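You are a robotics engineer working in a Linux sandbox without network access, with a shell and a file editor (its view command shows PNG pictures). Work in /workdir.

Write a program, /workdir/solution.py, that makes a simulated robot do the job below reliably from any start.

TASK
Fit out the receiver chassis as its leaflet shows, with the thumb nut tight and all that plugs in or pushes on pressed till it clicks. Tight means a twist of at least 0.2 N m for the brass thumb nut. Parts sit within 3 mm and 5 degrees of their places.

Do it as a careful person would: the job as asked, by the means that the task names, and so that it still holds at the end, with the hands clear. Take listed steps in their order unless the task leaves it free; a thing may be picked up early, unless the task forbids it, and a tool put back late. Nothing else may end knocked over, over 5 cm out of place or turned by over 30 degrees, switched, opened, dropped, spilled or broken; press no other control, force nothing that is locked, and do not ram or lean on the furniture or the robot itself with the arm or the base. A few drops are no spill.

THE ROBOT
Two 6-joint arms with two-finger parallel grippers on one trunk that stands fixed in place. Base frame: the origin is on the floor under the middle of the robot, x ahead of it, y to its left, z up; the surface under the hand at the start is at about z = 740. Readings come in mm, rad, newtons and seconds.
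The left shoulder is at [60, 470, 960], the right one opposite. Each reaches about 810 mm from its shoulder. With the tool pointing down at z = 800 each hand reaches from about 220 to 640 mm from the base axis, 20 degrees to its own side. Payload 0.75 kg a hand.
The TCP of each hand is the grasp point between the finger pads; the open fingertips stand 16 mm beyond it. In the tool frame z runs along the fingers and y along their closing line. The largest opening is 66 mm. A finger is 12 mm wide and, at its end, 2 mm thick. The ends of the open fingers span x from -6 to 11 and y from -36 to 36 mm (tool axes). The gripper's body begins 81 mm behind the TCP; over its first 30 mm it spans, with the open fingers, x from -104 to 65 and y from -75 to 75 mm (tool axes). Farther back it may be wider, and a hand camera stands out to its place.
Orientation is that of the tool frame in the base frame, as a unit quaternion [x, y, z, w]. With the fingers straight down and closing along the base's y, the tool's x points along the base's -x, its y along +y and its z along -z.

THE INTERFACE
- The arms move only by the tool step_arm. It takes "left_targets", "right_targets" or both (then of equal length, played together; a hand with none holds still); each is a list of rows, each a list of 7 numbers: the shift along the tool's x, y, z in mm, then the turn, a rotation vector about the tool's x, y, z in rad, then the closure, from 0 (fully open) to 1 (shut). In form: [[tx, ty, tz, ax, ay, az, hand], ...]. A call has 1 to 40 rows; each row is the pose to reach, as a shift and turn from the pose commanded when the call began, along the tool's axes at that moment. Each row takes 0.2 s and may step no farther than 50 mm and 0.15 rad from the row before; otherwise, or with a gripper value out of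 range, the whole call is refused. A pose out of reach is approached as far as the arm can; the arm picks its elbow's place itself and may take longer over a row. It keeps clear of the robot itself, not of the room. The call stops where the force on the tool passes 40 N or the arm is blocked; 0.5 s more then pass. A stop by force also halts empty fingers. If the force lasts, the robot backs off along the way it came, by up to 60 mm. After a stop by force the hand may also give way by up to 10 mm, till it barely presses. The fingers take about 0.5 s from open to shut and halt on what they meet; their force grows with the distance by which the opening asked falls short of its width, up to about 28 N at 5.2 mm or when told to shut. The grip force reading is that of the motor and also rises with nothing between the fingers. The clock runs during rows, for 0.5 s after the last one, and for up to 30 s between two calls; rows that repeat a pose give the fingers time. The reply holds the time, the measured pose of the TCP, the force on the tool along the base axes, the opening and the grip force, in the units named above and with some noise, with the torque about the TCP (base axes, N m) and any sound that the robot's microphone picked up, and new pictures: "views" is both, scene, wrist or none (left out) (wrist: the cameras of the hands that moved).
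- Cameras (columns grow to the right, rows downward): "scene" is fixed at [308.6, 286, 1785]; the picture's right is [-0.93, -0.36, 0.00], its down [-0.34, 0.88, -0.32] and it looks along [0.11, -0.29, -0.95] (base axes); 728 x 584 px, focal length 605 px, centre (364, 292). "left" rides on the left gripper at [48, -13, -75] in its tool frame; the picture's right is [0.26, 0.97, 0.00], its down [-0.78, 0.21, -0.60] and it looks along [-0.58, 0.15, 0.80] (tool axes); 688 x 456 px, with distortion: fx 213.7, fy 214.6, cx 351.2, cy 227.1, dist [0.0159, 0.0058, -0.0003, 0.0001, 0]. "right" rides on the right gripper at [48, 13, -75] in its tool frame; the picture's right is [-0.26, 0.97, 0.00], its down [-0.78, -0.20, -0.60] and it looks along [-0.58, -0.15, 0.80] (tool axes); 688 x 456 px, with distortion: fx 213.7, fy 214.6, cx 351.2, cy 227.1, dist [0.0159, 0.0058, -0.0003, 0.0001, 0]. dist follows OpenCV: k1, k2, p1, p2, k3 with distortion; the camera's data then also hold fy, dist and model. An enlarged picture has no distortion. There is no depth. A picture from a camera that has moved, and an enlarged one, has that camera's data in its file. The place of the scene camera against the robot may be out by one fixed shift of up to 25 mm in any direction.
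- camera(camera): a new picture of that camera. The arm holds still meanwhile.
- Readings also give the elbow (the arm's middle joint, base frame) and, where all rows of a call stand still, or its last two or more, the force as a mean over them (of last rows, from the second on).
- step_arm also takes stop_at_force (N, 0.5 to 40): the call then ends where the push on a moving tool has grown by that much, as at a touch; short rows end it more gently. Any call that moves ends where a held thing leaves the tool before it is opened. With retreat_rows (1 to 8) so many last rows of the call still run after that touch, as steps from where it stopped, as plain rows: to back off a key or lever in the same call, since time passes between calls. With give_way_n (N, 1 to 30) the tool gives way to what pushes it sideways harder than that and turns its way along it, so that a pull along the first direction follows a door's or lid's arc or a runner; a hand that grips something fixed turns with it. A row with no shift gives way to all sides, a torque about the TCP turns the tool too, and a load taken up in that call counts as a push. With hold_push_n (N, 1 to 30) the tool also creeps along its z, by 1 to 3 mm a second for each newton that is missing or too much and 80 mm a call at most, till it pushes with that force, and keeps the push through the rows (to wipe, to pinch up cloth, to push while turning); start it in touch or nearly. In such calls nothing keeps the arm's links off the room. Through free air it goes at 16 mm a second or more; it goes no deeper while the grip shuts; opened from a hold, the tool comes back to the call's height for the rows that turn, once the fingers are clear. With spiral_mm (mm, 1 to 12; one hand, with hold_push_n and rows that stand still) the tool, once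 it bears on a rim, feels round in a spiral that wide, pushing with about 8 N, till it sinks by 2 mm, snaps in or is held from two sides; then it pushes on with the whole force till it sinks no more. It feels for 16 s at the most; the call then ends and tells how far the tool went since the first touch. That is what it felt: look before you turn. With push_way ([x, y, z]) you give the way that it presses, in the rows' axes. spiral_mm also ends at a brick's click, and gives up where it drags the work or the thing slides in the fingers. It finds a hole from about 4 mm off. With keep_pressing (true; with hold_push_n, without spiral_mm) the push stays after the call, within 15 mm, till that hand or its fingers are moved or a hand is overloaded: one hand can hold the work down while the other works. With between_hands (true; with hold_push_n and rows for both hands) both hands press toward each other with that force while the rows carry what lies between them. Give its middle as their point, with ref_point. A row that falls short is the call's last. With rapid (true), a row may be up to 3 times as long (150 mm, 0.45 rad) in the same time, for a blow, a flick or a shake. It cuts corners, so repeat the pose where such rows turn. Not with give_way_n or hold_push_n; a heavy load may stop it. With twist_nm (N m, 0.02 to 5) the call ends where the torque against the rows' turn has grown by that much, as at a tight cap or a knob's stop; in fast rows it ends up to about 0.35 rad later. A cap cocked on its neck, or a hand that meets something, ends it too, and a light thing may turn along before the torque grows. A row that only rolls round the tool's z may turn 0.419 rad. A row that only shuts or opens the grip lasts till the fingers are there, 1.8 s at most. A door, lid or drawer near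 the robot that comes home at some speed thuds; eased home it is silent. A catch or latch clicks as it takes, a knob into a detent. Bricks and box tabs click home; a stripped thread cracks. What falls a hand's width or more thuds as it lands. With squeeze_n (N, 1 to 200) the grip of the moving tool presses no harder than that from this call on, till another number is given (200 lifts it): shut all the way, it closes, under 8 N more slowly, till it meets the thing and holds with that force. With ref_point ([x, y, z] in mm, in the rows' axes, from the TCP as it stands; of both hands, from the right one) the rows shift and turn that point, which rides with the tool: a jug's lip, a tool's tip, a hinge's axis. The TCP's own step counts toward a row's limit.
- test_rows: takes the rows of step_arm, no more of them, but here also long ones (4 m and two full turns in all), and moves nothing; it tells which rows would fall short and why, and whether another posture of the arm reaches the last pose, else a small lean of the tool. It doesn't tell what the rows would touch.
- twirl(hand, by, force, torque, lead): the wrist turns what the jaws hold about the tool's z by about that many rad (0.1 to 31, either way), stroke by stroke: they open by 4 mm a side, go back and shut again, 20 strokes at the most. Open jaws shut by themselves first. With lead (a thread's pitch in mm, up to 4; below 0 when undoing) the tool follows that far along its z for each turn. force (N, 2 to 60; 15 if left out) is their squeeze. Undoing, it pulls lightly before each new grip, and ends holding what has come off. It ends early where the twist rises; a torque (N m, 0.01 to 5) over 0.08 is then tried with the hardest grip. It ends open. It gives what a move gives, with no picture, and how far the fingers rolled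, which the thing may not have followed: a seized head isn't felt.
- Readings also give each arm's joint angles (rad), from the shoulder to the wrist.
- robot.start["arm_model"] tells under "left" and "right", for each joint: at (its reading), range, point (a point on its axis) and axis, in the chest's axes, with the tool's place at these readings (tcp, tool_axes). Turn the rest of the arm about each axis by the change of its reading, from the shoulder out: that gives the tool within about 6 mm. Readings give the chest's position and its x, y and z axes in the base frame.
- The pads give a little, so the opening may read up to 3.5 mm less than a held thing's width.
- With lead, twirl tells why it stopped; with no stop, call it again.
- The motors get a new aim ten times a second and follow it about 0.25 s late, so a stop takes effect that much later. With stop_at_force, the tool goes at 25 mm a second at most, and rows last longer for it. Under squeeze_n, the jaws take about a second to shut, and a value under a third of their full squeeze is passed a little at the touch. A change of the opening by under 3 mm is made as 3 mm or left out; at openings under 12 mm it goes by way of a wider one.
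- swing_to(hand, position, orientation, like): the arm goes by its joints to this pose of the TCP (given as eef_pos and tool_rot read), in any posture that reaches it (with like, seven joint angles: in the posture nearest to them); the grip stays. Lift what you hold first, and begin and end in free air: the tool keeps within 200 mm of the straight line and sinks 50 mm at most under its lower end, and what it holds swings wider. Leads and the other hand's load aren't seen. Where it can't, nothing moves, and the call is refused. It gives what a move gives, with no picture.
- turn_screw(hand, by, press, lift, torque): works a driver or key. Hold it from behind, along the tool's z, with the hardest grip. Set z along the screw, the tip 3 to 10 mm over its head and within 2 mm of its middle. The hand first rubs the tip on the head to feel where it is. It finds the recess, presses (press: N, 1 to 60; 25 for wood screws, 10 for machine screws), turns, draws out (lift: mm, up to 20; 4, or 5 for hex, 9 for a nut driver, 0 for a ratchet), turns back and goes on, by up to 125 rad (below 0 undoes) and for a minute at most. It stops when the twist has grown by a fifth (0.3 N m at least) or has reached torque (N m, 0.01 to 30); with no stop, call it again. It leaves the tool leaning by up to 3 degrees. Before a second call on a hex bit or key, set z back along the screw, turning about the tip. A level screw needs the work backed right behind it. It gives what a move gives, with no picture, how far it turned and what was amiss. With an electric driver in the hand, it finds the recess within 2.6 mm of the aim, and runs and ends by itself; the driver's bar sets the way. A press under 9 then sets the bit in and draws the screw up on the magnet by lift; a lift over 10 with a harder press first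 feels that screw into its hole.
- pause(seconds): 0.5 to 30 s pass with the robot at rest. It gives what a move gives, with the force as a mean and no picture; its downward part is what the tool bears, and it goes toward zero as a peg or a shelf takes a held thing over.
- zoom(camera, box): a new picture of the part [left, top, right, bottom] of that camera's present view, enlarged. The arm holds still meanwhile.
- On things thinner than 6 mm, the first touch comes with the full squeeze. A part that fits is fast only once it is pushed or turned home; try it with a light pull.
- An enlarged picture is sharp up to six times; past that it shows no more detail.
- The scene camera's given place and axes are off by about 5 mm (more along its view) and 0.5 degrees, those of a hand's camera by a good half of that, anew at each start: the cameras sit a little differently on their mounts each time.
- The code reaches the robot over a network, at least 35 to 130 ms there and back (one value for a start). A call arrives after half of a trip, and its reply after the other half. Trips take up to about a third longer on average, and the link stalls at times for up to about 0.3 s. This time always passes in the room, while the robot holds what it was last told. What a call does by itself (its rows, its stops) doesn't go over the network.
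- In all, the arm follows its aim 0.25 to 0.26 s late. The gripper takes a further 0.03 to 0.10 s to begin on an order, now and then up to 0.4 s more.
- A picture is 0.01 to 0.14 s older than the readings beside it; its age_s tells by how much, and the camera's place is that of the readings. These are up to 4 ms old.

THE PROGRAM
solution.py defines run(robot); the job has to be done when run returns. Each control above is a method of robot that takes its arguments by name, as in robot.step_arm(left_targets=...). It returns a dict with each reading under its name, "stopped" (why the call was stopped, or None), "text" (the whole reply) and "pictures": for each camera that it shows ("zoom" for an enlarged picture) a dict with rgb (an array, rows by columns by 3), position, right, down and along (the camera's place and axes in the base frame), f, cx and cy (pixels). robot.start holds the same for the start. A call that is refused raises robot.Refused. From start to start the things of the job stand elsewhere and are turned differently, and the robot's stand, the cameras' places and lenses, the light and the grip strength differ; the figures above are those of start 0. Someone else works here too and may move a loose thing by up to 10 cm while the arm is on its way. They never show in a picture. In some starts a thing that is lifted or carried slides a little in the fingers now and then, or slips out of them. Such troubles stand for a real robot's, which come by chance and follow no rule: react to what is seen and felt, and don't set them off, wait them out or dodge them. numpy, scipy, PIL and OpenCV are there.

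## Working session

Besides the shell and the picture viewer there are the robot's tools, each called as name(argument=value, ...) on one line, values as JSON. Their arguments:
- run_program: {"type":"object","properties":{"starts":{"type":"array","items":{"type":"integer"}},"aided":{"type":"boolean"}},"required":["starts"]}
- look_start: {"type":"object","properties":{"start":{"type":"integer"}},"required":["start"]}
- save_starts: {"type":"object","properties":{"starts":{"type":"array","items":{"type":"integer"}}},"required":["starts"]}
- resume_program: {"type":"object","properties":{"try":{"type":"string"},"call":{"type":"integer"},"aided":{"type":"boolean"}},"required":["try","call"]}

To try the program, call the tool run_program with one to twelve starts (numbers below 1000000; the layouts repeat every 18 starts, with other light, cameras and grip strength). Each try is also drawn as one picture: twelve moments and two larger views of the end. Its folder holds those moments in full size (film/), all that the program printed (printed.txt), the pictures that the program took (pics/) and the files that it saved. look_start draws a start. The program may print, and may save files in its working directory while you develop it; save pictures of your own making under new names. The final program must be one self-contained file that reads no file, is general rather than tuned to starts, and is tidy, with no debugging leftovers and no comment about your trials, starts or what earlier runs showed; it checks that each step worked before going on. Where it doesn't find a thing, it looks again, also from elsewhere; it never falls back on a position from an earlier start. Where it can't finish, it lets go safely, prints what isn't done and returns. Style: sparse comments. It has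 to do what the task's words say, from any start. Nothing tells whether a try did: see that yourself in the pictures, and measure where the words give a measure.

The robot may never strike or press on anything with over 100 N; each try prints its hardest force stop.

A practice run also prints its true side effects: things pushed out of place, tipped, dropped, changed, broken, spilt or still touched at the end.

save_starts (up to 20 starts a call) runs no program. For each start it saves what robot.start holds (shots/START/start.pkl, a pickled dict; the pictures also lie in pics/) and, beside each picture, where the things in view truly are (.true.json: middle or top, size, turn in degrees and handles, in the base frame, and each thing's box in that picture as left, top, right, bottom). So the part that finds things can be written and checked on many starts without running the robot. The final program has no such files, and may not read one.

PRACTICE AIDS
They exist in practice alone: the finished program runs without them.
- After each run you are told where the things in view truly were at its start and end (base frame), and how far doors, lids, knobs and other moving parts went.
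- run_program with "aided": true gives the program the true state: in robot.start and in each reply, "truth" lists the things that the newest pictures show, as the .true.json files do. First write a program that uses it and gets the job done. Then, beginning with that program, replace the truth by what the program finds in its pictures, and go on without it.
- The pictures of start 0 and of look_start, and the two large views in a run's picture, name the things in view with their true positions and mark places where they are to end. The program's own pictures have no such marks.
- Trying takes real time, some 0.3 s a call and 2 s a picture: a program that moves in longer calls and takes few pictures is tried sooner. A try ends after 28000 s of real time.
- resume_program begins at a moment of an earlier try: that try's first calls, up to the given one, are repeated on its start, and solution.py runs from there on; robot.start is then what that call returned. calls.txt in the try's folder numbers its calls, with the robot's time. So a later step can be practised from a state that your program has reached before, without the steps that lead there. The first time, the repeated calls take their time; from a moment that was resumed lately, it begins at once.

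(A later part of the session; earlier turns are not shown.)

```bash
        arm.go(grip(4), pitch=6, views="wrist")
        self.sight(arm, part)
        arm.settle(grip(0), PAD, 1.2, 1.5)
        arm.jaws(0)
        if abs(arm.opening - width + 1.5) > 4:
            raise Trouble(f"the {part.kind} isn't in the fingers")
        arm.hold_on(part)
        arm.go(raised(arm.tool, 25), pitch=8, views="wrist")
        self.world.look(arm)

    def bring(self, part, move, clear):
        """Carries the part till its foot is so far above its place."""
        arm = move.arm
        self.travel(arm, self.aim(part, move, clear + 15))
        for height in (clear, None):
            grasp = arm.grasp
            if not self.world.look(arm).good:
                raise Trouble("the hand's camera doesn't show what it should")
            if norm(gap(arm.grasp, grasp) * [1, 1, 1, 30, 30, 30]) > 3:
                self.restance(part, move, clear)
            if height:
                arm.go(self.aim(part, move, height), pitch=5, views="wrist")

    def aim(self, part, move, height=0.0):
        if move.seat:
            move.foot = self.world.place_of(part.kind, move.seat)
        return tool_for(move.arm.hold, move.foot + height * UP, move.setting)

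    def restance(self, part, move, clear):
        """Chooses the azimuth anew for a part that has slid in the fingers."""
        arm = move.arm
        points = hand_points(arm, min(GRIPS[part.kind][0] + SPARE, WIDEST))
        ways = stances(arm, arm.hold, move.foot, clear + 15, points, self.world.others(part))
        if not ways:
            raise Trouble(f"the {part.kind} has slid in the fingers")
        move.setting = min(ways, key=lambda way: way[0] + 3 * abs(way[1] - move.setting))[1]
        arm.go(self.aim(part, move, clear + 5), pitch=5, views="wrist")

    def let_go(self, arm, seat=None):
        part = arm.held
        part.place, part.seat, part.pivot = arm.tool @ arm.hold, seat, 0.0
        arm.held = None
        arm.jaws(GRIPS[part.kind][0] + SPARE - 2)

    def back_off(self, arm, part):
        """Lifts the open hand off the part and looks at how that stands."""
        top = part.foot[2] + part.outside.height
        arm.drive(climb(arm, arm.q, top + 16 + (arm.tool[:3, 3] - apply(arm.tool, TIP))[2])[1:], views="wrist")
        part.place = pose(self.world.place_of(part.kind, part.seat) if part.seat else (*part.foot[:2], TABLE))
        return self.world.look(arm, part, SEATED if part.seat else standing(3))

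    def set_down(self, part, move):
        arm = move.arm
        self.bring(part, move, 8)
        if arm.lower(self.aim(part, move), arm.hold[:3, 3], -1.5, 3) > 4:
            raise Trouble(f"the {part.kind} doesn't come down on the table")
        self.let_go(arm)
        self.back_off(arm, part)

    def enter(self, part, move):
        """Feels the part into its seat, trying round about where it is held up; tells the tool's pose for it there."""
        arm = move.arm
        entry = levels(part.kind)[0] - levels(part.kind)[2]
        fine = move.seat not in SOCKETS and part.kind != "transformer"
        for offset in TRIES:
            target = nudged(self.aim(part, move), np.r_[offset, 0, 0, 0, 0])
            arm.settle(raised(target, entry + 3), arm.hold[:3, 3], 0.7 if fine else 1.2, 2)
            height = arm.lower(target, arm.hold[:3, 3], entry - 4, 2.5)
            if part.kind == "nut" and entry - 3 <= height < entry + 2:
                height = self.start_nut(part, move, offset)
            if height < entry - 3:
                return target
            arm.go(raised(arm.tool, 7))
            arm.go(self.aim(part, move, entry + 5), views="wrist")
            self.world.look(arm)
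        raise Trouble(f"the {part.kind} doesn't go into its seat")

    def start_nut(self, part, move, offset):
        """Turns the nut on the stud's end under a light push, so that it drops on; tells how high it stands then."""
        arm = move.arm
        foot = np.r_[move.foot[:2] + offset, (arm.tool @ arm.hold)[2, 3] - 0.5]
        span = stroke_span(arm, arm.hold, foot, hand_points(arm, arm.opening), self.world.others(part))
        arm.circle(arm.hold, foot, move.setting, min(span, default=move.setting), push=2.0)
        arm.bear(arm.q, arm.hold[:3, 3], 0)
        return (arm.tool @ arm.hold)[2, 3] - move.foot[2]

    def insert(self, kind, seat):
        part = self.choose(kind, seat)
        move = self.plan(part, seat)
        if not move.seat:
            self.take(part, move)
            self.set_down(part, move)
            move = self.plan(part, seat)
            if not move.seat:
                raise Trouble(f"no arm can bring the {kind} to its place")
        arm, (entry, rest, home) = move.arm, levels(kind)
        self.take(part, move)
        if kind == "nut":
            span = stroke_span(arm, arm.hold, move.foot + (entry - home) * UP, hand_points(arm, arm.opening), self.world.others(part))
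            move.setting = min(max(span, default=move.setting), arm.bearing(move.foot) + 0.6)
        self.bring(part, move, entry - home + 4)
        target = self.enter(part, move)
        arm.clicked = False
        if kind != "nut":
            height = arm.lower(target, arm.hold[:3, 3], rest - home + (0 if seat == "post" else 1), 4)
            if seat != "post":
                arm.press(arm.hold[:3, 3], move.foot[2] - 3, 22)
                height = (arm.tool @ arm.hold)[2, 3] - move.foot[2]
            if height > 5 and not arm.clicked:
                raise Trouble(f"the {kind} sticks on its way down")
        self.let_go(arm, seat)
        part.home = arm.clicked or (seat == "post" and kind != "nut")
        return part

    def press_on_top(self, part):
        """Presses a part home with the fingertips on its top."""
        opening = 24 if part.kind == "screen" else 8
        foot, bodies = self.world.place_of(part.kind, part.seat), self.world.others(part)
        holds = [tip_hold(tilt, part.outside.height) for tilt in np.radians(np.arange(15, 61, 5))]
        ways = [(cost + 3 * np.arccos(-hold[2, 2]), azimuth, hold, arm) for arm in self.arms for hold in holds
                for cost, azimuth in stances(arm, hold, foot, 20, hand_points(arm, opening), bodies)[:1]]
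        if not ways:
            raise Trouble(f"no arm reaches the top of the {part.kind}")
        _, azimuth, hold, arm = min(ways, key=lambda way: way[0])
        self.use(arm)
        arm.aim_jaws(opening)
        self.travel(arm, tool_for(hold, foot + 16 * UP, azimuth))
        self.world.look(arm, part, SEATED)
        target = tool_for(hold, np.r_[part.foot[:2], foot[2]], azimuth)
        arm.settle(raised(target, 9), TIP, 1.2, 3)
        arm.clicked = False
        arm.lower(target, TIP, 0, 3)
        arm.press(TIP, foot[2] + part.outside.height - 7, 32)
        part.home = arm.clicked
        self.check(arm, part)

    def check(self, arm, part):
        """Backs off and makes sure that the part stands in its seat."""
        fit = self.back_off(arm, part)
        place = pose(self.world.place_of(part.kind, part.seat))
        miss = gap(part.place, place)
        part.place, part.doubt = place, standing(1) if part.seat == "post" else None
        if not part.home and fit.support([part]) < 0.25:
            self.world.lose(part)
            raise Trouble(f"the {part.kind} isn't in its seat")
        if part.seat == "post" and (fit.support([part]) < 0.3 or norm(miss[:3]) > 4):
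            self.world.lose(part)
            raise Trouble(f"the {part.kind} doesn't lie on its post")

    def tighten(self, part):
        """Screws the nut down in strokes round the post, the last ones in short steps that watch the torque."""
        world, width = self.world, GRIPS["nut"][0]
        holds = [hold_for(tilt, -2) for tilt in np.radians([35, 40, 30, 45, 50, 55])]
        ways = [(stroke_span(arm, hold, world.place_of("nut", "post"), hand_points(arm, width + SPARE), world.others(part)), hold, arm)
                for arm in self.arms for hold in holds]
        span, hold, arm = max(ways, key=lambda way: len(way[0]))
        if len(span) < 3:
            raise Trouble("no arm can turn the nut")
        first, last = max(span), min(span)
        self.use(arm)
        arm.aim_jaws(width + SPARE)
        if norm(apply(arm.tool, PAD) - part.foot) > 20:
            self.travel(arm, tool_for(hold, part.foot + 30 * UP, first))
            world.look(arm, part, SEATED)
        idle, best, slips, near, now = {}, 0.0, 0, False, None
        for stroke in range(int(60 / (first - last))):
            arm.circle(hold, part.foot + UP, arm.azimuth if now is None else now, first, views="wrist")
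            part.place = pose(np.r_[world.place_of("nut", "post")[:2], part.foot[2]])
            fit = world.look(arm, part, np.array([0.2, 0.2, 1, 0.003, 0.003]))
            if not fit.good or fit.support([part]) < 0.3:
                raise Trouble("the nut isn't to be seen on its post")
            foot = np.r_[world.place_of("nut", "post")[:2], part.foot[2]]
            height = foot[2] - world.place_of("nut", "post")[2]
            arm.settle(tool_for(hold, foot, first), PAD, 1.2, 2)
            arm.jaws(0)
            if abs(arm.opening - width + 1.5) > 4:
                raise Trouble("the nut isn't in the fingers")
            grasp = pinched(inverse(arm.tool) @ pose(foot))
            if near or height < 1 or stroke in (3, 4):
                peak, now = self.feel_stroke(arm, grasp, foot, first, last, idle)
                best, slips = max(best, peak), slips + (now > last and peak > 0.12)
            else:
                near = not arm.circle(grasp, foot, first, last, push=1.5 * (height > 5.5), twist_nm=0.2)
                now = None
                if height > 5.5:
                    arm.bear(arm.q, PAD, 0)
            arm.jaws(width + SPARE)
            if best >= FIRM or slips >= 3:
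                break
        part.home = best >= TIGHT
        self.check(arm, part)
        if not part.home:
            raise Trouble("the nut isn't tight")

    def feel_stroke(self, arm, grasp, foot, first, last, idle):
        """One stroke, ended where the nut is firm or the fingers slip; tells the torque beyond idle running, and the azimuth."""
        azimuths = np.linspace(first, last, int((first - last) / 0.1) + 1)
        peak = 0.0
        for n, (a, b) in enumerate(zip(azimuths, azimuths[1:])):
            arm.circle(grasp, foot, a, b, wait=2)
            moment = arm.moment[2] + np.cross(arm.tool[:3, 3] - foot, arm.force)[2] / 1000
            torque = moment - np.median(idle.get(n, moment if peak < 0.1 and n else 0.08))
            peak = max(peak, torque)
            if peak < 0.1:
                idle.setdefault(n, []).append(moment)
            elif peak >= FIRM or torque < peak - 0.09 or norm((arm.tool @ grasp)[:3, 3] - foot) > 2.5:
                break
        return peak, b

    def fit(self, kind, seat):
        part = next((part for part in self.world.parts if (part.kind, part.seat) == (kind, seat)), None)
        if part is None:
            part = self.insert(kind, seat)
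            if kind != "nut":
                self.check(self.busy, part)
        if kind == "nut" and not part.home:
            self.tighten(part)
        elif not part.home:
            self.press_on_top(part)
        if not part.home:
            raise Trouble(f"the {kind} doesn't click")

    def clear(self):
        """Stands anything held on the table and takes the hand away."""
        arm = self.busy
        if arm is None:
            return
        part = arm.held
        if part and abs(arm.opening - GRIPS[part.kind][0]) > 8:
            arm.held = None
            self.world.parts.remove(part)
        elif part:
            points = hand_points(arm, min(GRIPS[part.kind][0] + SPARE, WIDEST))
            for spot in self.free_spots(part, (370, 0.5 * arm.tool[1, 3])):
                ways = stances(arm, arm.hold, spot, 25, points, self.world.others(part))
                if ways:
                    self.set_down(part, Move(0, arm, arm.hold, None, ways[0][1], spot))
                    break
        elif arm.closure == 1:
            arm.jaws(arm.opening + SPARE)
        arm.drive(climb(arm, arm.q, 940)[1:])
        self.use(None)

    def persist(self, kind, seat, attempts=5):
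        for left in range(attempts - 1, -1, -1):
            try:
                return self.fit(kind, seat)
            except Trouble as trouble:
                print(f"{kind}: {trouble}")
                if not left:
                    raise
                self.clear()
                self.world.survey()
                self.hunt()


def run(robot):
    fitter = Fitter(robot)
    undone = [job for step in STEPS for job in step]
    try:
        fitter.begin()
        while undone:
            fitter.persist(*undone[0])
            undone.pop(0)
    except (Trouble, robot.Refused) as trouble:
        print(f"Stopped: {trouble}. Not done:", ", ".join(f"{kind} ({seat})" for kind, seat in undone))
    try:
        fitter.clear()
    except (Trouble, robot.Refused) as trouble:
        print(f"The hand isn't clear: {trouble}.")
E
python3 - <<'E'
def sub(f,a,b):
    s=open(f).read(); assert a in s,(f,a); open(f,'w').write(s.replace(a,b))
def cut(f,a,b,new):
    s=open(f).read(); i=s.index(a); j=s.index(b,i) if b else len(s); open(f,'w').write(s[:i]+new+s[j:])
sub('src/a_head.py','from functools import','from copy import copy\nfrom functools import')
sub('src/b_shapes.py','self.seat, self.pivot = None, 0.0','self.seat, self.pivot, self.home, self.hidden = None, 0.0, False, False')
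cut('src/c_models.py','PLUG_LEVELS =','SEATS =','''LEVELS = {"transformer": (24, 1, 1), "plate": (52.5, 29, 29), "nut": (52.5, 47.5, 41),
          "black knob": (14, 5.3, 4), "brown knob": (14, 5.3, 4), "screen": (78, 1.8, 0.5)}
''')
open('src/c_models.py','a').write('''
def levels(kind):
    return LEVELS.get(kind, (13, 3.3, 2))


''')
cut('src/d_fit.py','class Fit:','    def rows(','''class Fit:
    """Moves the camera and the bodies in doubt till the edges of the chosen ones lie on those of the view.

    The bodies stay as they are; places tells where they fit. A carried body moves with the camera.
    """

    def __init__(self, view, camera, spread, bodies, chosen, reaches, start=None, doubts=None, carried=None):
        self.view, self.given, self.bodies = view, bodies, [copy(body) for body in bodies]
        doubts = {bodies.index(body): (doubts or {}).get(body, body.doubt) for body in chosen}
        chosen, carried = list(doubts), bodies.index(carried) if carried else None
        loose = [n for n in chosen if doubts[n] is not None]
        slot = {n: slice(6 + 5 * i, 11 + 5 * i) for i, n in enumerate(loose)}
        bases = {n: lean_axes(bodies[n]) for n in loose}
        prior = block_diag(np.linalg.inv(spread), *[np.diag(doubts[n] ** -2.0) for n in loose])
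        state = np.zeros(len(prior))
        if start is not None:
            state[:6] = gap(start, camera)

        def place():
            self.camera = nudged(camera, state[:6])
            for n in loose:
                moved = nudged(bodies[n].place, bases[n] @ state[slot[n]])
                self.bodies[n].place = self.camera @ inverse(camera) @ moved if n == carried else moved

        place()
        for reach in reaches:
            outline = Outline(view, self.camera, self.bodies, chosen)
            for _ in range(2):
                J, miss, trust = self.rows(outline, reach, slot, bases, len(state), carried)
                share = 1 / (1 + np.bincount(outline.owner, trust, len(bodies)) / 25)[outline.owner]
                step = np.zeros(len(state))
                for _ in range(5):
                    weight = trust * share / (1 + ((miss - J @ step) / max(reach / 3, 0.7)) ** 2) ** 2 / max(reach / 4, 0.6) ** 2
                    information = J.T @ (J * weight[:, None]) + prior
                    step = np.linalg.solve(information, J.T @ (weight * miss) - prior @ state)
                state += step
                place()
        self.owner, self.agree = outline.owner, np.minimum(trust / 0.5, 1) * np.exp(-0.5 * ((miss - J @ step) / 0.9) ** 2)
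        self.spread = np.linalg.inv(information)[:6, :6]
        self.places = {body: fitted.place for body, fitted in zip(bodies, self.bodies)}

    def edges_of(self, bodies):
        return np.isin(self.owner, [self.given.index(body) for body in bodies])

    def count(self, bodies):
        return int(self.edges_of(bodies).sum())

    def support(self, bodies):
        """The share of these bodies' edges that the picture bears out."""
        return float(self.agree[self.edges_of(bodies)].sum()) / max(self.count(bodies), 1)

''')
sub('src/d_fit.py','return J, np.zeros(0), np.zeros(0), outline.owner','return J, np.zeros(0), np.zeros(0)')
sub('src/d_fit.py','return J, miss, trust, outline.owner','return J, miss, trust')
sub('src/e_find.py','''    def __init__(self, view, camera, table_points):
        self.view, self.camera = view, camera
        points = apply(inverse(camera), table_points)
''','''    def __init__(self, view, camera):
        self.view, self.camera = view, camera
        points = apply(inverse(camera), grid((300, 720), (-340, 400), 10, TABLE))
''')
cut('src/e_find.py','    def chassis(self):','    def candidates','''    def chassis(self, place, bodies):
        """The best place for the chassis with the bodies that it carries."""
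        points, wanted, inside = self.pattern(bodies, 3, 10)
        points, place = apply(inverse(place), points), pose((550, 0, TABLE + DECK))
        for span, pitch, angles in (((150, 260), 6, np.arange(-30, 31, 3)), ((7, 7), 1.5, np.arange(-2.5, 2.6, 0.5))):
            shifts = grid((-span[0], span[0]), (-span[1], span[1]), pitch)
            turned = [nudged(place, np.r_[0, 0, 0, angle * UP]) for angle in np.radians(angles)]
            scores = np.array([self.scores((apply(T, points), wanted, inside), shifts) for T in turned])
            angle, shift = np.unravel_index(scores.argmax(), scores.shape)
            place = nudged(turned[angle], np.r_[shifts[shift], 0, 0, 0])
        return place

''')
sub('src/e_find.py','cells = np.floor(places[:, :2] / 110) @ [1, 1000]','cells = np.floor(places[:, :2] / np.clip((self.camera[2, 3] - TABLE) / 5, 50, 110)) @ [1, 1000]')
cut('src/e_find.py','def find_parts(',None,'''def find_parts(search, wanted, known, ruled_out, places):
    """The wanted kinds of part among the places, as bodies; known are the bodies already accounted for."""
    offers = []
    for kind in sorted(set(wanted)):
        for colour, foot in search.candidates(kind, places, 4 + 2 * wanted.count(kind)):
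            body = Body(kind, SHAPES[kind], pose(foot), standing(1))
            fit = Fit(search.view, search.camera, FIXED, known + [body], [body], (5, 2.5), None, {body: standing(3)})
            body.place, body.worth = fit.places[body], fit.support([body]) * min(1, fit.count([body]) / 40) + 0.6 * colour
            body.why = (fit.support([body]), colour)
            offers.append(body)
    found, wanted = [], list(wanted)
    for body in sorted(offers, key=lambda body: -body.worth):
        taken = [other for other in known + found if other.kind in SHAPES] + [other for other in ruled_out if other.kind == body.kind]
        if body.worth > LEAST_WORTH and body.kind in wanted and all(norm(other.foot - body.foot) > 22 for other in taken):
            found.append(body)
            wanted.remove(body.kind)
    search.offers = offers
    return found


''')
sub('src/e_find.py','def tints(','LEAST_WORTH = 0.4\n\n\ndef tints(')
cut('src/g_hand.py','def find_mount','def rough_camera','''def find_mount(view, opening, mount):
    """Where the camera sits in the tool frame, from the fingers' outline."""
    shares = np.linspace(0.04, 0.96, 14)[:, None]
    points = both_fingers(FINGER_RIMS[:, :1] + shares * (FINGER_RIMS[:, 1:] - FINGER_RIMS[:, :1]), opening)
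    pixels = view.pixels(apply(inverse(mount), points))
    inside = view.pixels(apply(inverse(mount), both_fingers([(2, 4, -5)], opening)))[:, None]
    normals = unit(np.gradient(pixels, axis=2))[..., ::-1] * [1, -1]
    normals *= np.sign(((pixels - inside) * normals).sum(-1, keepdims=True))
    points, normals = points.reshape(-1, 3), normals.reshape(-1, 2)
    shifts = np.stack(np.meshgrid(*[np.arange(-9, 9.1, 1.0)] * 3), -1).reshape(-1, 3)
    pixels = view.pixels(apply(inverse(mount), points[None, ::2] - shifts[:, None]))
    inner, outer = (np.log(view.sample(pixels + k * normals[::2]).mean(-1) + 15) for k in (-2.5, 2.5))
    state = np.r_[shifts[np.clip(outer - inner, -0.3, 0.6).mean(1).argmax()], 0, 0, 0]
    prior = np.linalg.inv(spreads(5, 0.005))
    for reach in (6, 4, 2.5, 2.5):
        camera, offsets = nudged(mount, state), np.arange(-reach, reach + 0.1, 0.25)
        local = apply(inverse(camera), points)
        line = view.pixels(local)[:, None] + offsets[:, None] * normals[:, None]
        rise = (view.sample(line + normals[:, None]) - view.sample(line - normals[:, None])).mean(-1)
        pull = np.einsum("ni,nij->nj", normals, view.slopes(local)) @ camera[:3, :3].T
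        J, miss = -np.c_[pull, np.cross(points - camera[:3, 3], pull)], offsets[rise.argmax(1)]
        step = np.zeros(6)
        for _ in range(6):
            weight = np.clip(rise.max(1) / 20, 0, 1) / (1 + ((miss - J @ step) / (reach / 3)) ** 2) ** 2 / 4
            step = np.linalg.solve(J.T @ (J * weight[:, None]) + prior, J.T @ (weight * miss) - prior @ state)
        state += step
    return nudged(mount, state)


''')
f='src/h_arm.py'
sub(f,'STICTION = np.array([5.5, 13, 7, 2, 2, 3])','STICTION = np.array([5.5, 13, 8.5, 2, 2, 3])')
sub(f,'''        self.errors = np.zeros(24)
''','''        self.errors, self.clicked = np.zeros(24), False
''')
sub(f,'self.closure, self.held, self.grasp, self.hold = 0.0, None, None, None','self.closure, self.held, self.grasp, self.hold, self.clearest = 0.0, None, None, None, 0.0')
sub(f,'''        self.moment = np.array(reply[self.side + "_moment"], float)
''','''        self.moment = np.array(reply[self.side + "_moment"], float)
        self.clicked |= bool(re.search("heard:.*(snap|click)", reply.get("text") or ""))
''')
sub('src/a_head.py','from copy import','import re\nfrom copy import')
sub(f,'''    def joints_for(''','''    @property
    def azimuth(self):
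        side = self.tool[:3, 1]
        return np.arctan2(-side[0], side[1])

    def joints_for(''')
sub(f,'''                self.command = self.read
                return False
''','''                self.command = self.read
                if loaded or "twist_nm" in options:
                    return False
                raise Trouble(f"the arm was {self.reply['stopped']}")
''')
cut(f,'    def go(','    def nudge','''    def follow(self, poses, **options):
        path = [self.q]
        for T in poses:
            path.append(self.joints_for(T, path[-1]))
            if path[-1] is None:
                raise Trouble("a pose is out of reach")
        return self.drive(path[1:], **options)

    def go(self, target, pitch=12.0, **options):
        return self.follow(between(self.tool, target, pitch), **options)

    def circle(self, hold, foot, first, last, **options):
        """Turns the hand from one azimuth to another about the upright through foot."""
        azimuths = np.linspace(first, last, int(abs(last - first) / 0.07) + 2)
        poses = [tool_for(hold, foot, azimuth) for azimuth in azimuths]
        return self.follow(between(self.tool, poses[0], 5, 0.07)[:-1] + poses[1:], **options)

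''')
sub(f,'upright, 0.014, 0.014, 0.1]','upright, 0.022, 0.022, 0.1]')
sub(f,'scatter = np.where(step * self.lead > 0.7 * np.abs(step) * STICTION, 0.001, 0.0025)[:3] * used','scatter = np.where(step * self.lead > 0.7 * np.abs(step) * STICTION, 1, 2.5)[:3] * used * [0.001, 0.001, 0.002]')
sub(f,'''    def nudge(self, target, point, upright=2.0, **options):''','''    def nudge(self, target, point, upright):''')
sub(f,'''        return self.drive([self.q + step * (k + 1) / rows for k in range(rows)], **options)''','''        self.drive([self.q + step * (k + 1) / rows for k in range(rows)])''')
cut(f,'    def settle(','    def aim_jaws','''    def settle(self, target, point, level, upright, tries=7):
        """Nudges till the point lies within so many mm, level and upright, of where it should."""
        for _ in range(tries):
            miss = gap(target @ pose(point), self.tool @ pose(point))
            if norm(miss[:2]) < level and abs(miss[2]) < upright and norm(miss[3:5]) < 0.04:
                return
            self.nudge(target, point, 0.6 * upright)

    def lower(self, target, point, end, step):
        """Lowers the point till it is at end above its place or is held up; tells how high it stands then."""
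        stalls, miss = 0, apply(self.tool, point) - apply(target, point)
        while miss[2] > end + 0.5 and stalls < 3 and not self.clicked:
            goal = max(miss[2] - step, end - 1) - stalls
            if norm(miss[:2]) < 0.6 and self.lead[1] > 0.7 * STICTION[1] and not stalls:
                self.send([raised(self.command, goal - miss[2])] * 2)
            else:
                self.nudge(raised(target, goal), point, 1.0)
            before, miss = miss, apply(self.tool, point) - apply(target, point)
            stalls = stalls + 1 if miss[2] > before[2] - 0.5 else 0
        return miss[2]

    def bear(self, q, point, force):
        """Aims the joints so that the point, if something holds it at q, bears straight down with that force."""
        torque = self.chain.jacobian(q + self.errors[:6], point)[2] * -force / 1000
        end = self.resting(q, GIVE * torque + STICTION * np.tanh(3 * GIVE * torque / STICTION))
        ramp = [nudged(self.command, gap(end, self.command) * k / 3) for k in (1, 2)]
        return self.send(ramp + [end] * 3, loaded=force > 0)

    def press(self, point, lowest, most):
        """Bears down harder and harder till it clicks, or the point slips below lowest or aside."""
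        q, start = self.q, apply(self.tool, point)
        for force in np.arange(4, most + 1, 3):
            now = apply(self.tool, point)
            if self.clicked or now[2] < lowest or norm((now - start)[:2]) > 5 or not self.bear(q, point, force):
                break
        self.bear(self.q, point, 0)

    def hold_on(self, part):
        self.held, self.clearest, self.clicked = part, 0.0, False
        self.grasp = self.hold = pinched(inverse(self.tool) @ part.place)
        part.pivot = apply(inverse(self.hold), PAD)[2]

''')
f='src/j_plan.py'
sub(f,'SPARE = 13.0 ','TIP = np.array([7.8, 0, 16])     # the lowest corner of the leaning fingers\nSPARE = 13.0 ')
sub(f,'(np.array([7.8, 0, 16]) - PAD)','(TIP - PAD)')
sub(f,'apply(inverse(hold), (7.8, 0, 16))','apply(inverse(hold), TIP)')
sub(f,'def pinched(','''def tip_hold(tilt, height):
    """A part's pose in the tool frame, with the fingertips on the middle of its top."""
    axes = tool_axes(0, tilt)
    return inverse(pose(height * UP - axes @ TIP, axes))


def pinched(''')
sub(f,'def climb(','''def stroke_span(arm, hold, foot, points, bodies):
    """An unbroken run of azimuths through which the arm can turn a part that stands at foot."""
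    azimuths = sorted(azimuth for cost, azimuth in stances(arm, hold, foot, 0, points, bodies)
                      if cost < 6 and abs(azimuth - arm.bearing(foot)) < 0.9)
    return list(max(np.split(azimuths, np.flatnonzero(np.diff(azimuths) > 0.2) + 1), key=len))


def overlook(arm, spot):
    """A tool pose from which the hand's camera has a good view of a spot on the table, or None."""
    azimuth = arm.bearing(spot)
    for tilt in np.arange(0.1, 0.9, 0.1):
        T = pose(spot + about_z(azimuth) @ [-150 * np.tan(0.8 * tilt), 0, 180], tool_axes(azimuth, tilt))
        if strain(arm.joints_for(T)) < 2:
            return T
    return None


def climb(''')
sub(f,'''cost, arm, hold, taking, setting, foot
''','''cost, arm, hold, taking, setting, foot
        self.seat = None
''')
sub(f,'def skin(','''# Spots round the chassis over which the hand cameras search.
HUNT = np.array([(x, y, -DECK) for x, y in ((-190, 80), (-180, 250), (-40, 230), (-40, 340), (90, 250), (190, 280),
                                            (-190, -90), (-180, -250), (-40, -220), (-40, -330), (90, -250), (190, -280))])


def skin(''')
E
cat > dev/dbg.py <<'E'

# ---- development only
import pickle, time, os, sys, glob, types, builtins
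sys.path.insert(0,'/workdir/dev')
np.set_printoptions(precision=1,suppress=True,linewidth=220,floatmode='maxprec')
LOGF=open('log.txt','w'); CALLS=[]; LOOKS=[]; MOVES=[]; VERB=False
def log(*a):
    builtins.print(f'[{len(CALLS)}]',*a,file=LOGF,flush=True)
def print(*a): builtins.print(*a); log('PRINT',*a)
class Spy:
    def __init__(s,robot): s.r=robot; s.start=robot.start; s.Refused=robot.Refused
    def __getattr__(s,name):
        f=getattr(s.r,name)
        def call(**kw):
            try: r=f(**kw)
            except s.r.Refused as e:
                log('REFUSED',name,e); raise
            CALLS.append((name,kw,{k:v for k,v in r.items() if k!='pictures'}))
            extra=[l for l in r['text'].split('\n') if l.strip() and not l.startswith(('t:','left_','right_','chest','left joints','right joints'))]
            if name not in('zoom','camera') and (r['stopped'] or [l for l in extra if 'picture' not in l.lower()]): log('  *','|'.join(extra)[:160])
            return r
        return call
_look=World.look
def look(self,arm,watch=None,doubt=None,**kw):
    t0=arm.tool; h0=arm.grasp; p0=watch and watch.place; c0=self.chassis
    fit=_look(self,arm,watch,doubt,**kw)
    d=gap(arm.tool,t0)
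    s=f'look {arm.side[0]} ov {fit.support(self.others(arm.held)):.2f} ch {fit.support(self.aboard):.2f}/{fit.count(self.aboard)} d {norm(d[:3]):.1f} {norm(d[3:])*1e3:.0f}'
    if self.chassis is not c0: s+=f' CHASSIS {gap(self.chassis,c0)[[0,1,5]]*[1,1,1e3]}'
    if arm.held:
        p=arm.held; g=gap(inverse(h0)@arm.hold@pose((0,0,p.pivot)),pose((0,0,p.pivot))); s+=f' | held {fit.support([p]):.2f}/{fit.count([p])} {g[:3]} {(g[3:5]*1e3).round()}'+(' REHOLD' if arm.grasp is not h0 else '')
    if watch: s+=f' | {watch.kind} {fit.support([watch]):.2f}/{fit.count([watch])} d {gap(watch.place,p0)[:3]}'
    low=[f'{p.kind} {fit.support([p]):.2f}/{fit.count([p])}' for p in self.loose if p is not watch and p is not arm.held and fit.count([p])>30 and fit.support([p])<.25]
    if low: s+=' LOW '+','.join(low)
    log(s)
    LOOKS.append(dict(call=len(CALLS),pic=max(glob.glob(f'pics/*_{arm.side}.png'),key=lambda f:int(f[5:].split('_')[0]),default=None),side=arm.side,camera=fit.camera,mount=arm.mount,opening=arm.opening,bodies=[(b.kind,b.place.copy()) for b in self.parts],held=arm.held and self.parts.index(arm.held),watch=watch and self.parts.index(watch),good=fit.good,chassis=self.chassis,tool=arm.tool,
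      sup=[(b.kind,b.seat,fit.support([b]),fit.count([b]),norm(b.foot-fit.camera[:3,3])) for b in self.parts]))
    return fit
World.look=look
def st(A,tag=''):
    T=A.tool
    s=f'{tag} F {A.force} op {A.opening:.1f}'
    if A.held: P=T@A.hold; s+=f' foot {P[:3,3]} lean {(P[:2,2]*1e3).round()}'
    else: s+=f' tcp {T[:3,3]}'
    log(s)
def spy(cls,name,f,before=None):
    old=getattr(cls,name)
    def new(self,*a,**k):
        if before: before(self,*a,**k)
        n=len(CALLS); r=old(self,*a,**k)
        if f: f(self,r,len(CALLS)-n,*a,**k)
        return r
    setattr(cls,name,new)
def miss(A,T,p): return apply(A.tool,p)-apply(T,p)
spy(Arm,'settle',lambda A,r,n,T,p,*a,**k: log('  settle',n,miss(A,T,p)))
spy(Arm,'bear',lambda A,r,n,q,p,f,*a,**k: st(A,f'  bear {f}'))
spy(Arm,'jaws',lambda A,r,n,*a,**k: st(A,'  jaws'))
spy(Arm,'lower',lambda A,r,n,T,p,e,s: log(f'  lower ({e:.1f}) n {n}',miss(A,T,p),A.force))
spy(Arm,'nudge',lambda A,r,n,*a,**k: VERB and st(A,'    nudge'))
spy(Fitter,'take',None,lambda J,p,m: log('=====',p.kind,m.seat,m.arm.side,'t%.0f %+.0f %+.0f c%.0f'%(np.degrees(np.arccos(-m.hold[2,2])),np.degrees(m.taking-m.arm.bearing(p.foot)),np.degrees(m.setting-m.arm.bearing(m.foot)),m.cost),p.foot,m.foot))
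spy(Fitter,'feel_stroke',lambda J,r,n,A,g,foot,a,b,idle: log('STROKE peak %.2f n %d h %.1f'%(r[0],n,foot[2]-J.world.place_of('nut','post')[2]),' '.join('%d'%(100*c[2][A.side+'_moment'][2]) for c in CALLS[-n:])))
spy(Fitter,'start_nut',lambda J,r,n,*a: log('STARTNUT %.1f'%r))
spy(Fitter,'press_on_top',None,lambda J,p: log('TOPPRESS',p.kind))
spy(Fitter,'begin',lambda J,r,n: checkpoint(J))
spy(Fitter,'fit',lambda J,r,n,k,s: (log('DONE',k,s,n),checkpoint(J)))
def _sv(W,r,n): log('SURVEY',W.chassis[:2,3],'%.3f'%np.arctan2(W.chassis[1,0],W.chassis[0,0]),'missing',W.missing,'weak',[(p.kind,round(p.worth,2),p.foot[:2].round().tolist()) for p in W.loose if p.worth<.65])
spy(World,'survey',_sv)
spy(Fitter,'hunt',lambda J,r,n: n and log('HUNT',n,'missing',J.world.missing,[(p.kind,round(p.worth,2),p.foot[:2].round().tolist()) for p in J.world.loose if p.hidden]))
_send=Arm.send
def send(A,cmds,*a,**k):
    T0=A.tool; r=_send(A,cmds,*a,**k); f=sys._getframe(1); names=[]
    while f: names.append(f.f_code.co_name); f=f.f_back
    if 'lower' in names and A.held: MOVES.append(('nudge' in names,(A.tool@A.hold-T0@A.hold)[:3,3],(A.tool@A.hold)[:3,3],A.held.kind,A.force))
    return r
Arm.send=send
_run=run
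def run(robot):
    try: (main if 'main' in globals() else _run)(Spy(robot))
    finally:
        log('END t',[c[2].get('t') for c in CALLS if c[2].get('t')][-1:],'cpu %.0f'%time.process_time())
        pickle.dump((CALLS,LOOKS),open('log.pkl','wb')); pickle.dump(MOVES,open('moves.pkl','wb'))
def _mod():
    m=types.ModuleType(__name__); m.__dict__.update(globals()); sys.modules[__name__]=m
def checkpoint(state):
    _mod(); names={id(v):k for k,v in SHAPES.items()}
    class P(pickle.Pickler):
        def persistent_id(s,o):
            if isinstance(o,Spy): return 'robot'
            if isinstance(o,Round) and id(o) in names: return names[id(o)]
            if isinstance(o,dict) and 'pictures' in o and 'text' in o: return 'reply'
    with open(f'cp_{len(CALLS)}.pkl','wb') as f: P(f).dump(state)
def restore(robot,run,call):
    _mod()
    class U(pickle.Unpickler):
        def persistent_load(s,k): return robot if k=='robot' else robot.start if k=='reply' else SHAPES[k]
    CALLS.extend([('none',{},{})]*call)
    return U(open(f'/workdir/runs/{run}/cp_{call}.pkl','rb')).load()
def carry_on(J,most=99):
    for job in [j for s in STEPS for j in s if not any((p.kind,p.seat)==j and p.home for p in J.world.parts)][:most]: J.persist(*job)
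    J.clear()
E
echo > dev/full.py; sh dev/x.sh full; python3 -m pyflakes dev/sol.py 2>/dev/null | head; cat dev/t_scene.py dev/t_all.sh
```

```text
import sys; sys.path.insert(0,'/workdir/dev')
from mfit import *
import time
NAMES={'ring transformer':'transformer','clamping plate':'plate','brass thumb nut':'nut','small black knob':'black knob','brown tuning knob':'brown knob','cream voltage plug':'voltage plug','red coil':'red coil','yellow coil':'yellow coil','green coil':'green coil','copper coil can':'copper can','big blue capacitor':'capacitor','short clear tube':'short tube','silver screening can':'screen'}
def survey(n,k=3):
    c=mosaic(glob.glob(f'/workdir/runs/00[567]_start{n}')[0])
    if k!=6: c=dict(c,rgb=cv2.resize(c['rgb'],None,fx=k/6,fy=k/6,interpolation=cv2.INTER_AREA),f=c['f']*k/6,cx=c['cx']*k/6,cy=c['cy']*k/6)
    return mview(c)
def rigid(A,B):
    a,b=A.mean(0),B.mean(0); u,_,v=np.linalg.svd((B-b).T@(A-a)); return (A-a)@(u@v).T+b
if __name__=='__main__':
  for n in map(int,sys.argv[1:]):
    v=survey(n); t=time.time()
    S=Search(v,v.given,grid((300,700),(-300,400),10,TABLE))
    ch=S.chassis(); B=chassis_bodies(ch)
    fit=Fit([v],v.given,spreads(25,.009),B,range(len(B)),(10,5,2.5))
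    S.camera=fit.camera; t1=time.time()
    found,offers=find_parts(S,[k for st in STEPS for k,_ in st],B,table_places(ch,3))
    T=truth(n); A=[];Bt=[]
    for t_ in T:
        c=[b for b in found if b.kind==NAMES[t_['name']]]
        b=min(c,key=lambda b:norm(b.foot[:2]-t_['centre'][:2])) if c else None
        if b is None or norm(b.foot[:2]-t_['centre'][:2])>40: print('  MISS',t_['name'],t_['centre'],b and b.foot.round())
        else: A.append(b.foot[:2]);Bt.append(t_['centre'][:2])
    e=np.linalg.norm(rigid(np.array(A),np.array(Bt))-Bt,axis=1)
    low=sorted(found,key=lambda b:b.worth[0])[:2]
    fl=[o for o in offers if all(norm(o[3].foot-b.foot)>8 or b.kind!=o[3].kind for b in found)]; fl=sorted(fl,key=lambda o:-o[0])[:2]
    print(n,ch[:2,3].round(),np.degrees(turn_of(ch[:3,:3])[2]).round(1),'ov %.2f'%fit.overall,len(found),'err %.1f %.1f'%(e.mean(),e.max()),'t %.1f %.1f'%(t1-t,time.time()-t1),[(b.kind,*np.round(b.worth[1:],2).tolist()) for b in low],'false',[(o[3].kind,*np.round(o[1:3],2).tolist()) for o in fl])
    pickle.dump((fit.camera,ch,[(b.kind,b.foot) for b in found]),open(f'/workdir/dev/scene{n}.pkl','wb'))
def aligned(n):
    cam,ch,F=pickle.load(open(f'/workdir/dev/scene{n}.pkl','rb')); T=truth(n); A=[];Bt=[]
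    for t in T:
        k=NAMES[t['name']]
        if k in('plate','screen','short tube','nut'): continue
        A.append(min([f for kk,f in F if kk==k],key=lambda f:norm(f[:2]-t['centre'][:2]))[:2]);Bt.append(t['centre'][:2])
    A=np.array(A);Bt=np.array(Bt);a,b=A.mean(0),Bt.mean(0); u,_,v=np.linalg.svd((A-a).T@(Bt-b)); R=u@v
    return cam,ch,[(NAMES[t['name']],np.r_[R@(np.array(t['centre'][:2])-b)+a,740]) for t in T]+[(k,f) for k,f in F if k in('red tube','yellow tube')]
cd /workdir; sh dev/build.sh; export OMP_NUM_THREADS=1 OPENBLAS_NUM_THREADS=1; (python3 dev/t_scene.py 0 1 2 3 4 5 6 7 8 > /tmp/o1 2>&1 & python3 dev/t_scene.py 9 10 11 12 13 14 15 16 17 > /tmp/o2 2>&1; wait); cat /tmp/o1 /tmp/o2
```

```bash
cd /workdir; ls; ls src dev; wc -l src/*.py
```

```text
dev
pics
runs
shots
solution.py
src
start0
dev:
base.py
build.sh
bundle.py
c1.py
c2.py
c3.py
c4.py
c5.py
c6.py
cal0.pkl
cal0.py
cal1.pkl
cal2.pkl
dbg.py
e1.py
e10.py
e11.py
e12.py
e13.py
e14.py
e15.py
e16.py
e2.py
e3.py
e4.py
e5.py
e6.py
e7.py
e8.py
e9.py
full.py
g1.py
g2.py
g3.py
hb.py
k1.py
k2.py
k3.py
lay.py
leads.py
lg.sh
ls.sh
mfit.py
mont.py
mv.py
plot.py
scene0.pkl
scene1.pkl
scene10.pkl
scene11.pkl
scene12.pkl
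scene13.pkl
scene14.pkl
scene15.pkl
scene16.pkl
scene17.pkl
scene2.pkl
scene3.pkl
scene4.pkl
scene5.pkl
scene6.pkl
scene7.pkl
scene8.pkl
scene9.pkl
sol.py
src_v1
stiff.py
t_all.sh
t_plan.py
t_scene.py
tl.py
vl.py
x.sh
xb.py
xc.py

src:
a_head.py
b_shapes.py
c_models.py
d_fit.py
e_find.py
f_chain.py
g_hand.py
h_arm.py
i_world.py
j_plan.py
k_job.py
   62 src/a_head.py
  134 src/b_shapes.py
  116 src/c_models.py
  203 src/d_fit.py
  145 src/e_find.py
   69 src/f_chain.py
   85 src/g_hand.py
  231 src/h_arm.py
  123 src/i_world.py
  173 src/j_plan.py
  386 src/k_job.py
 1727 total
```

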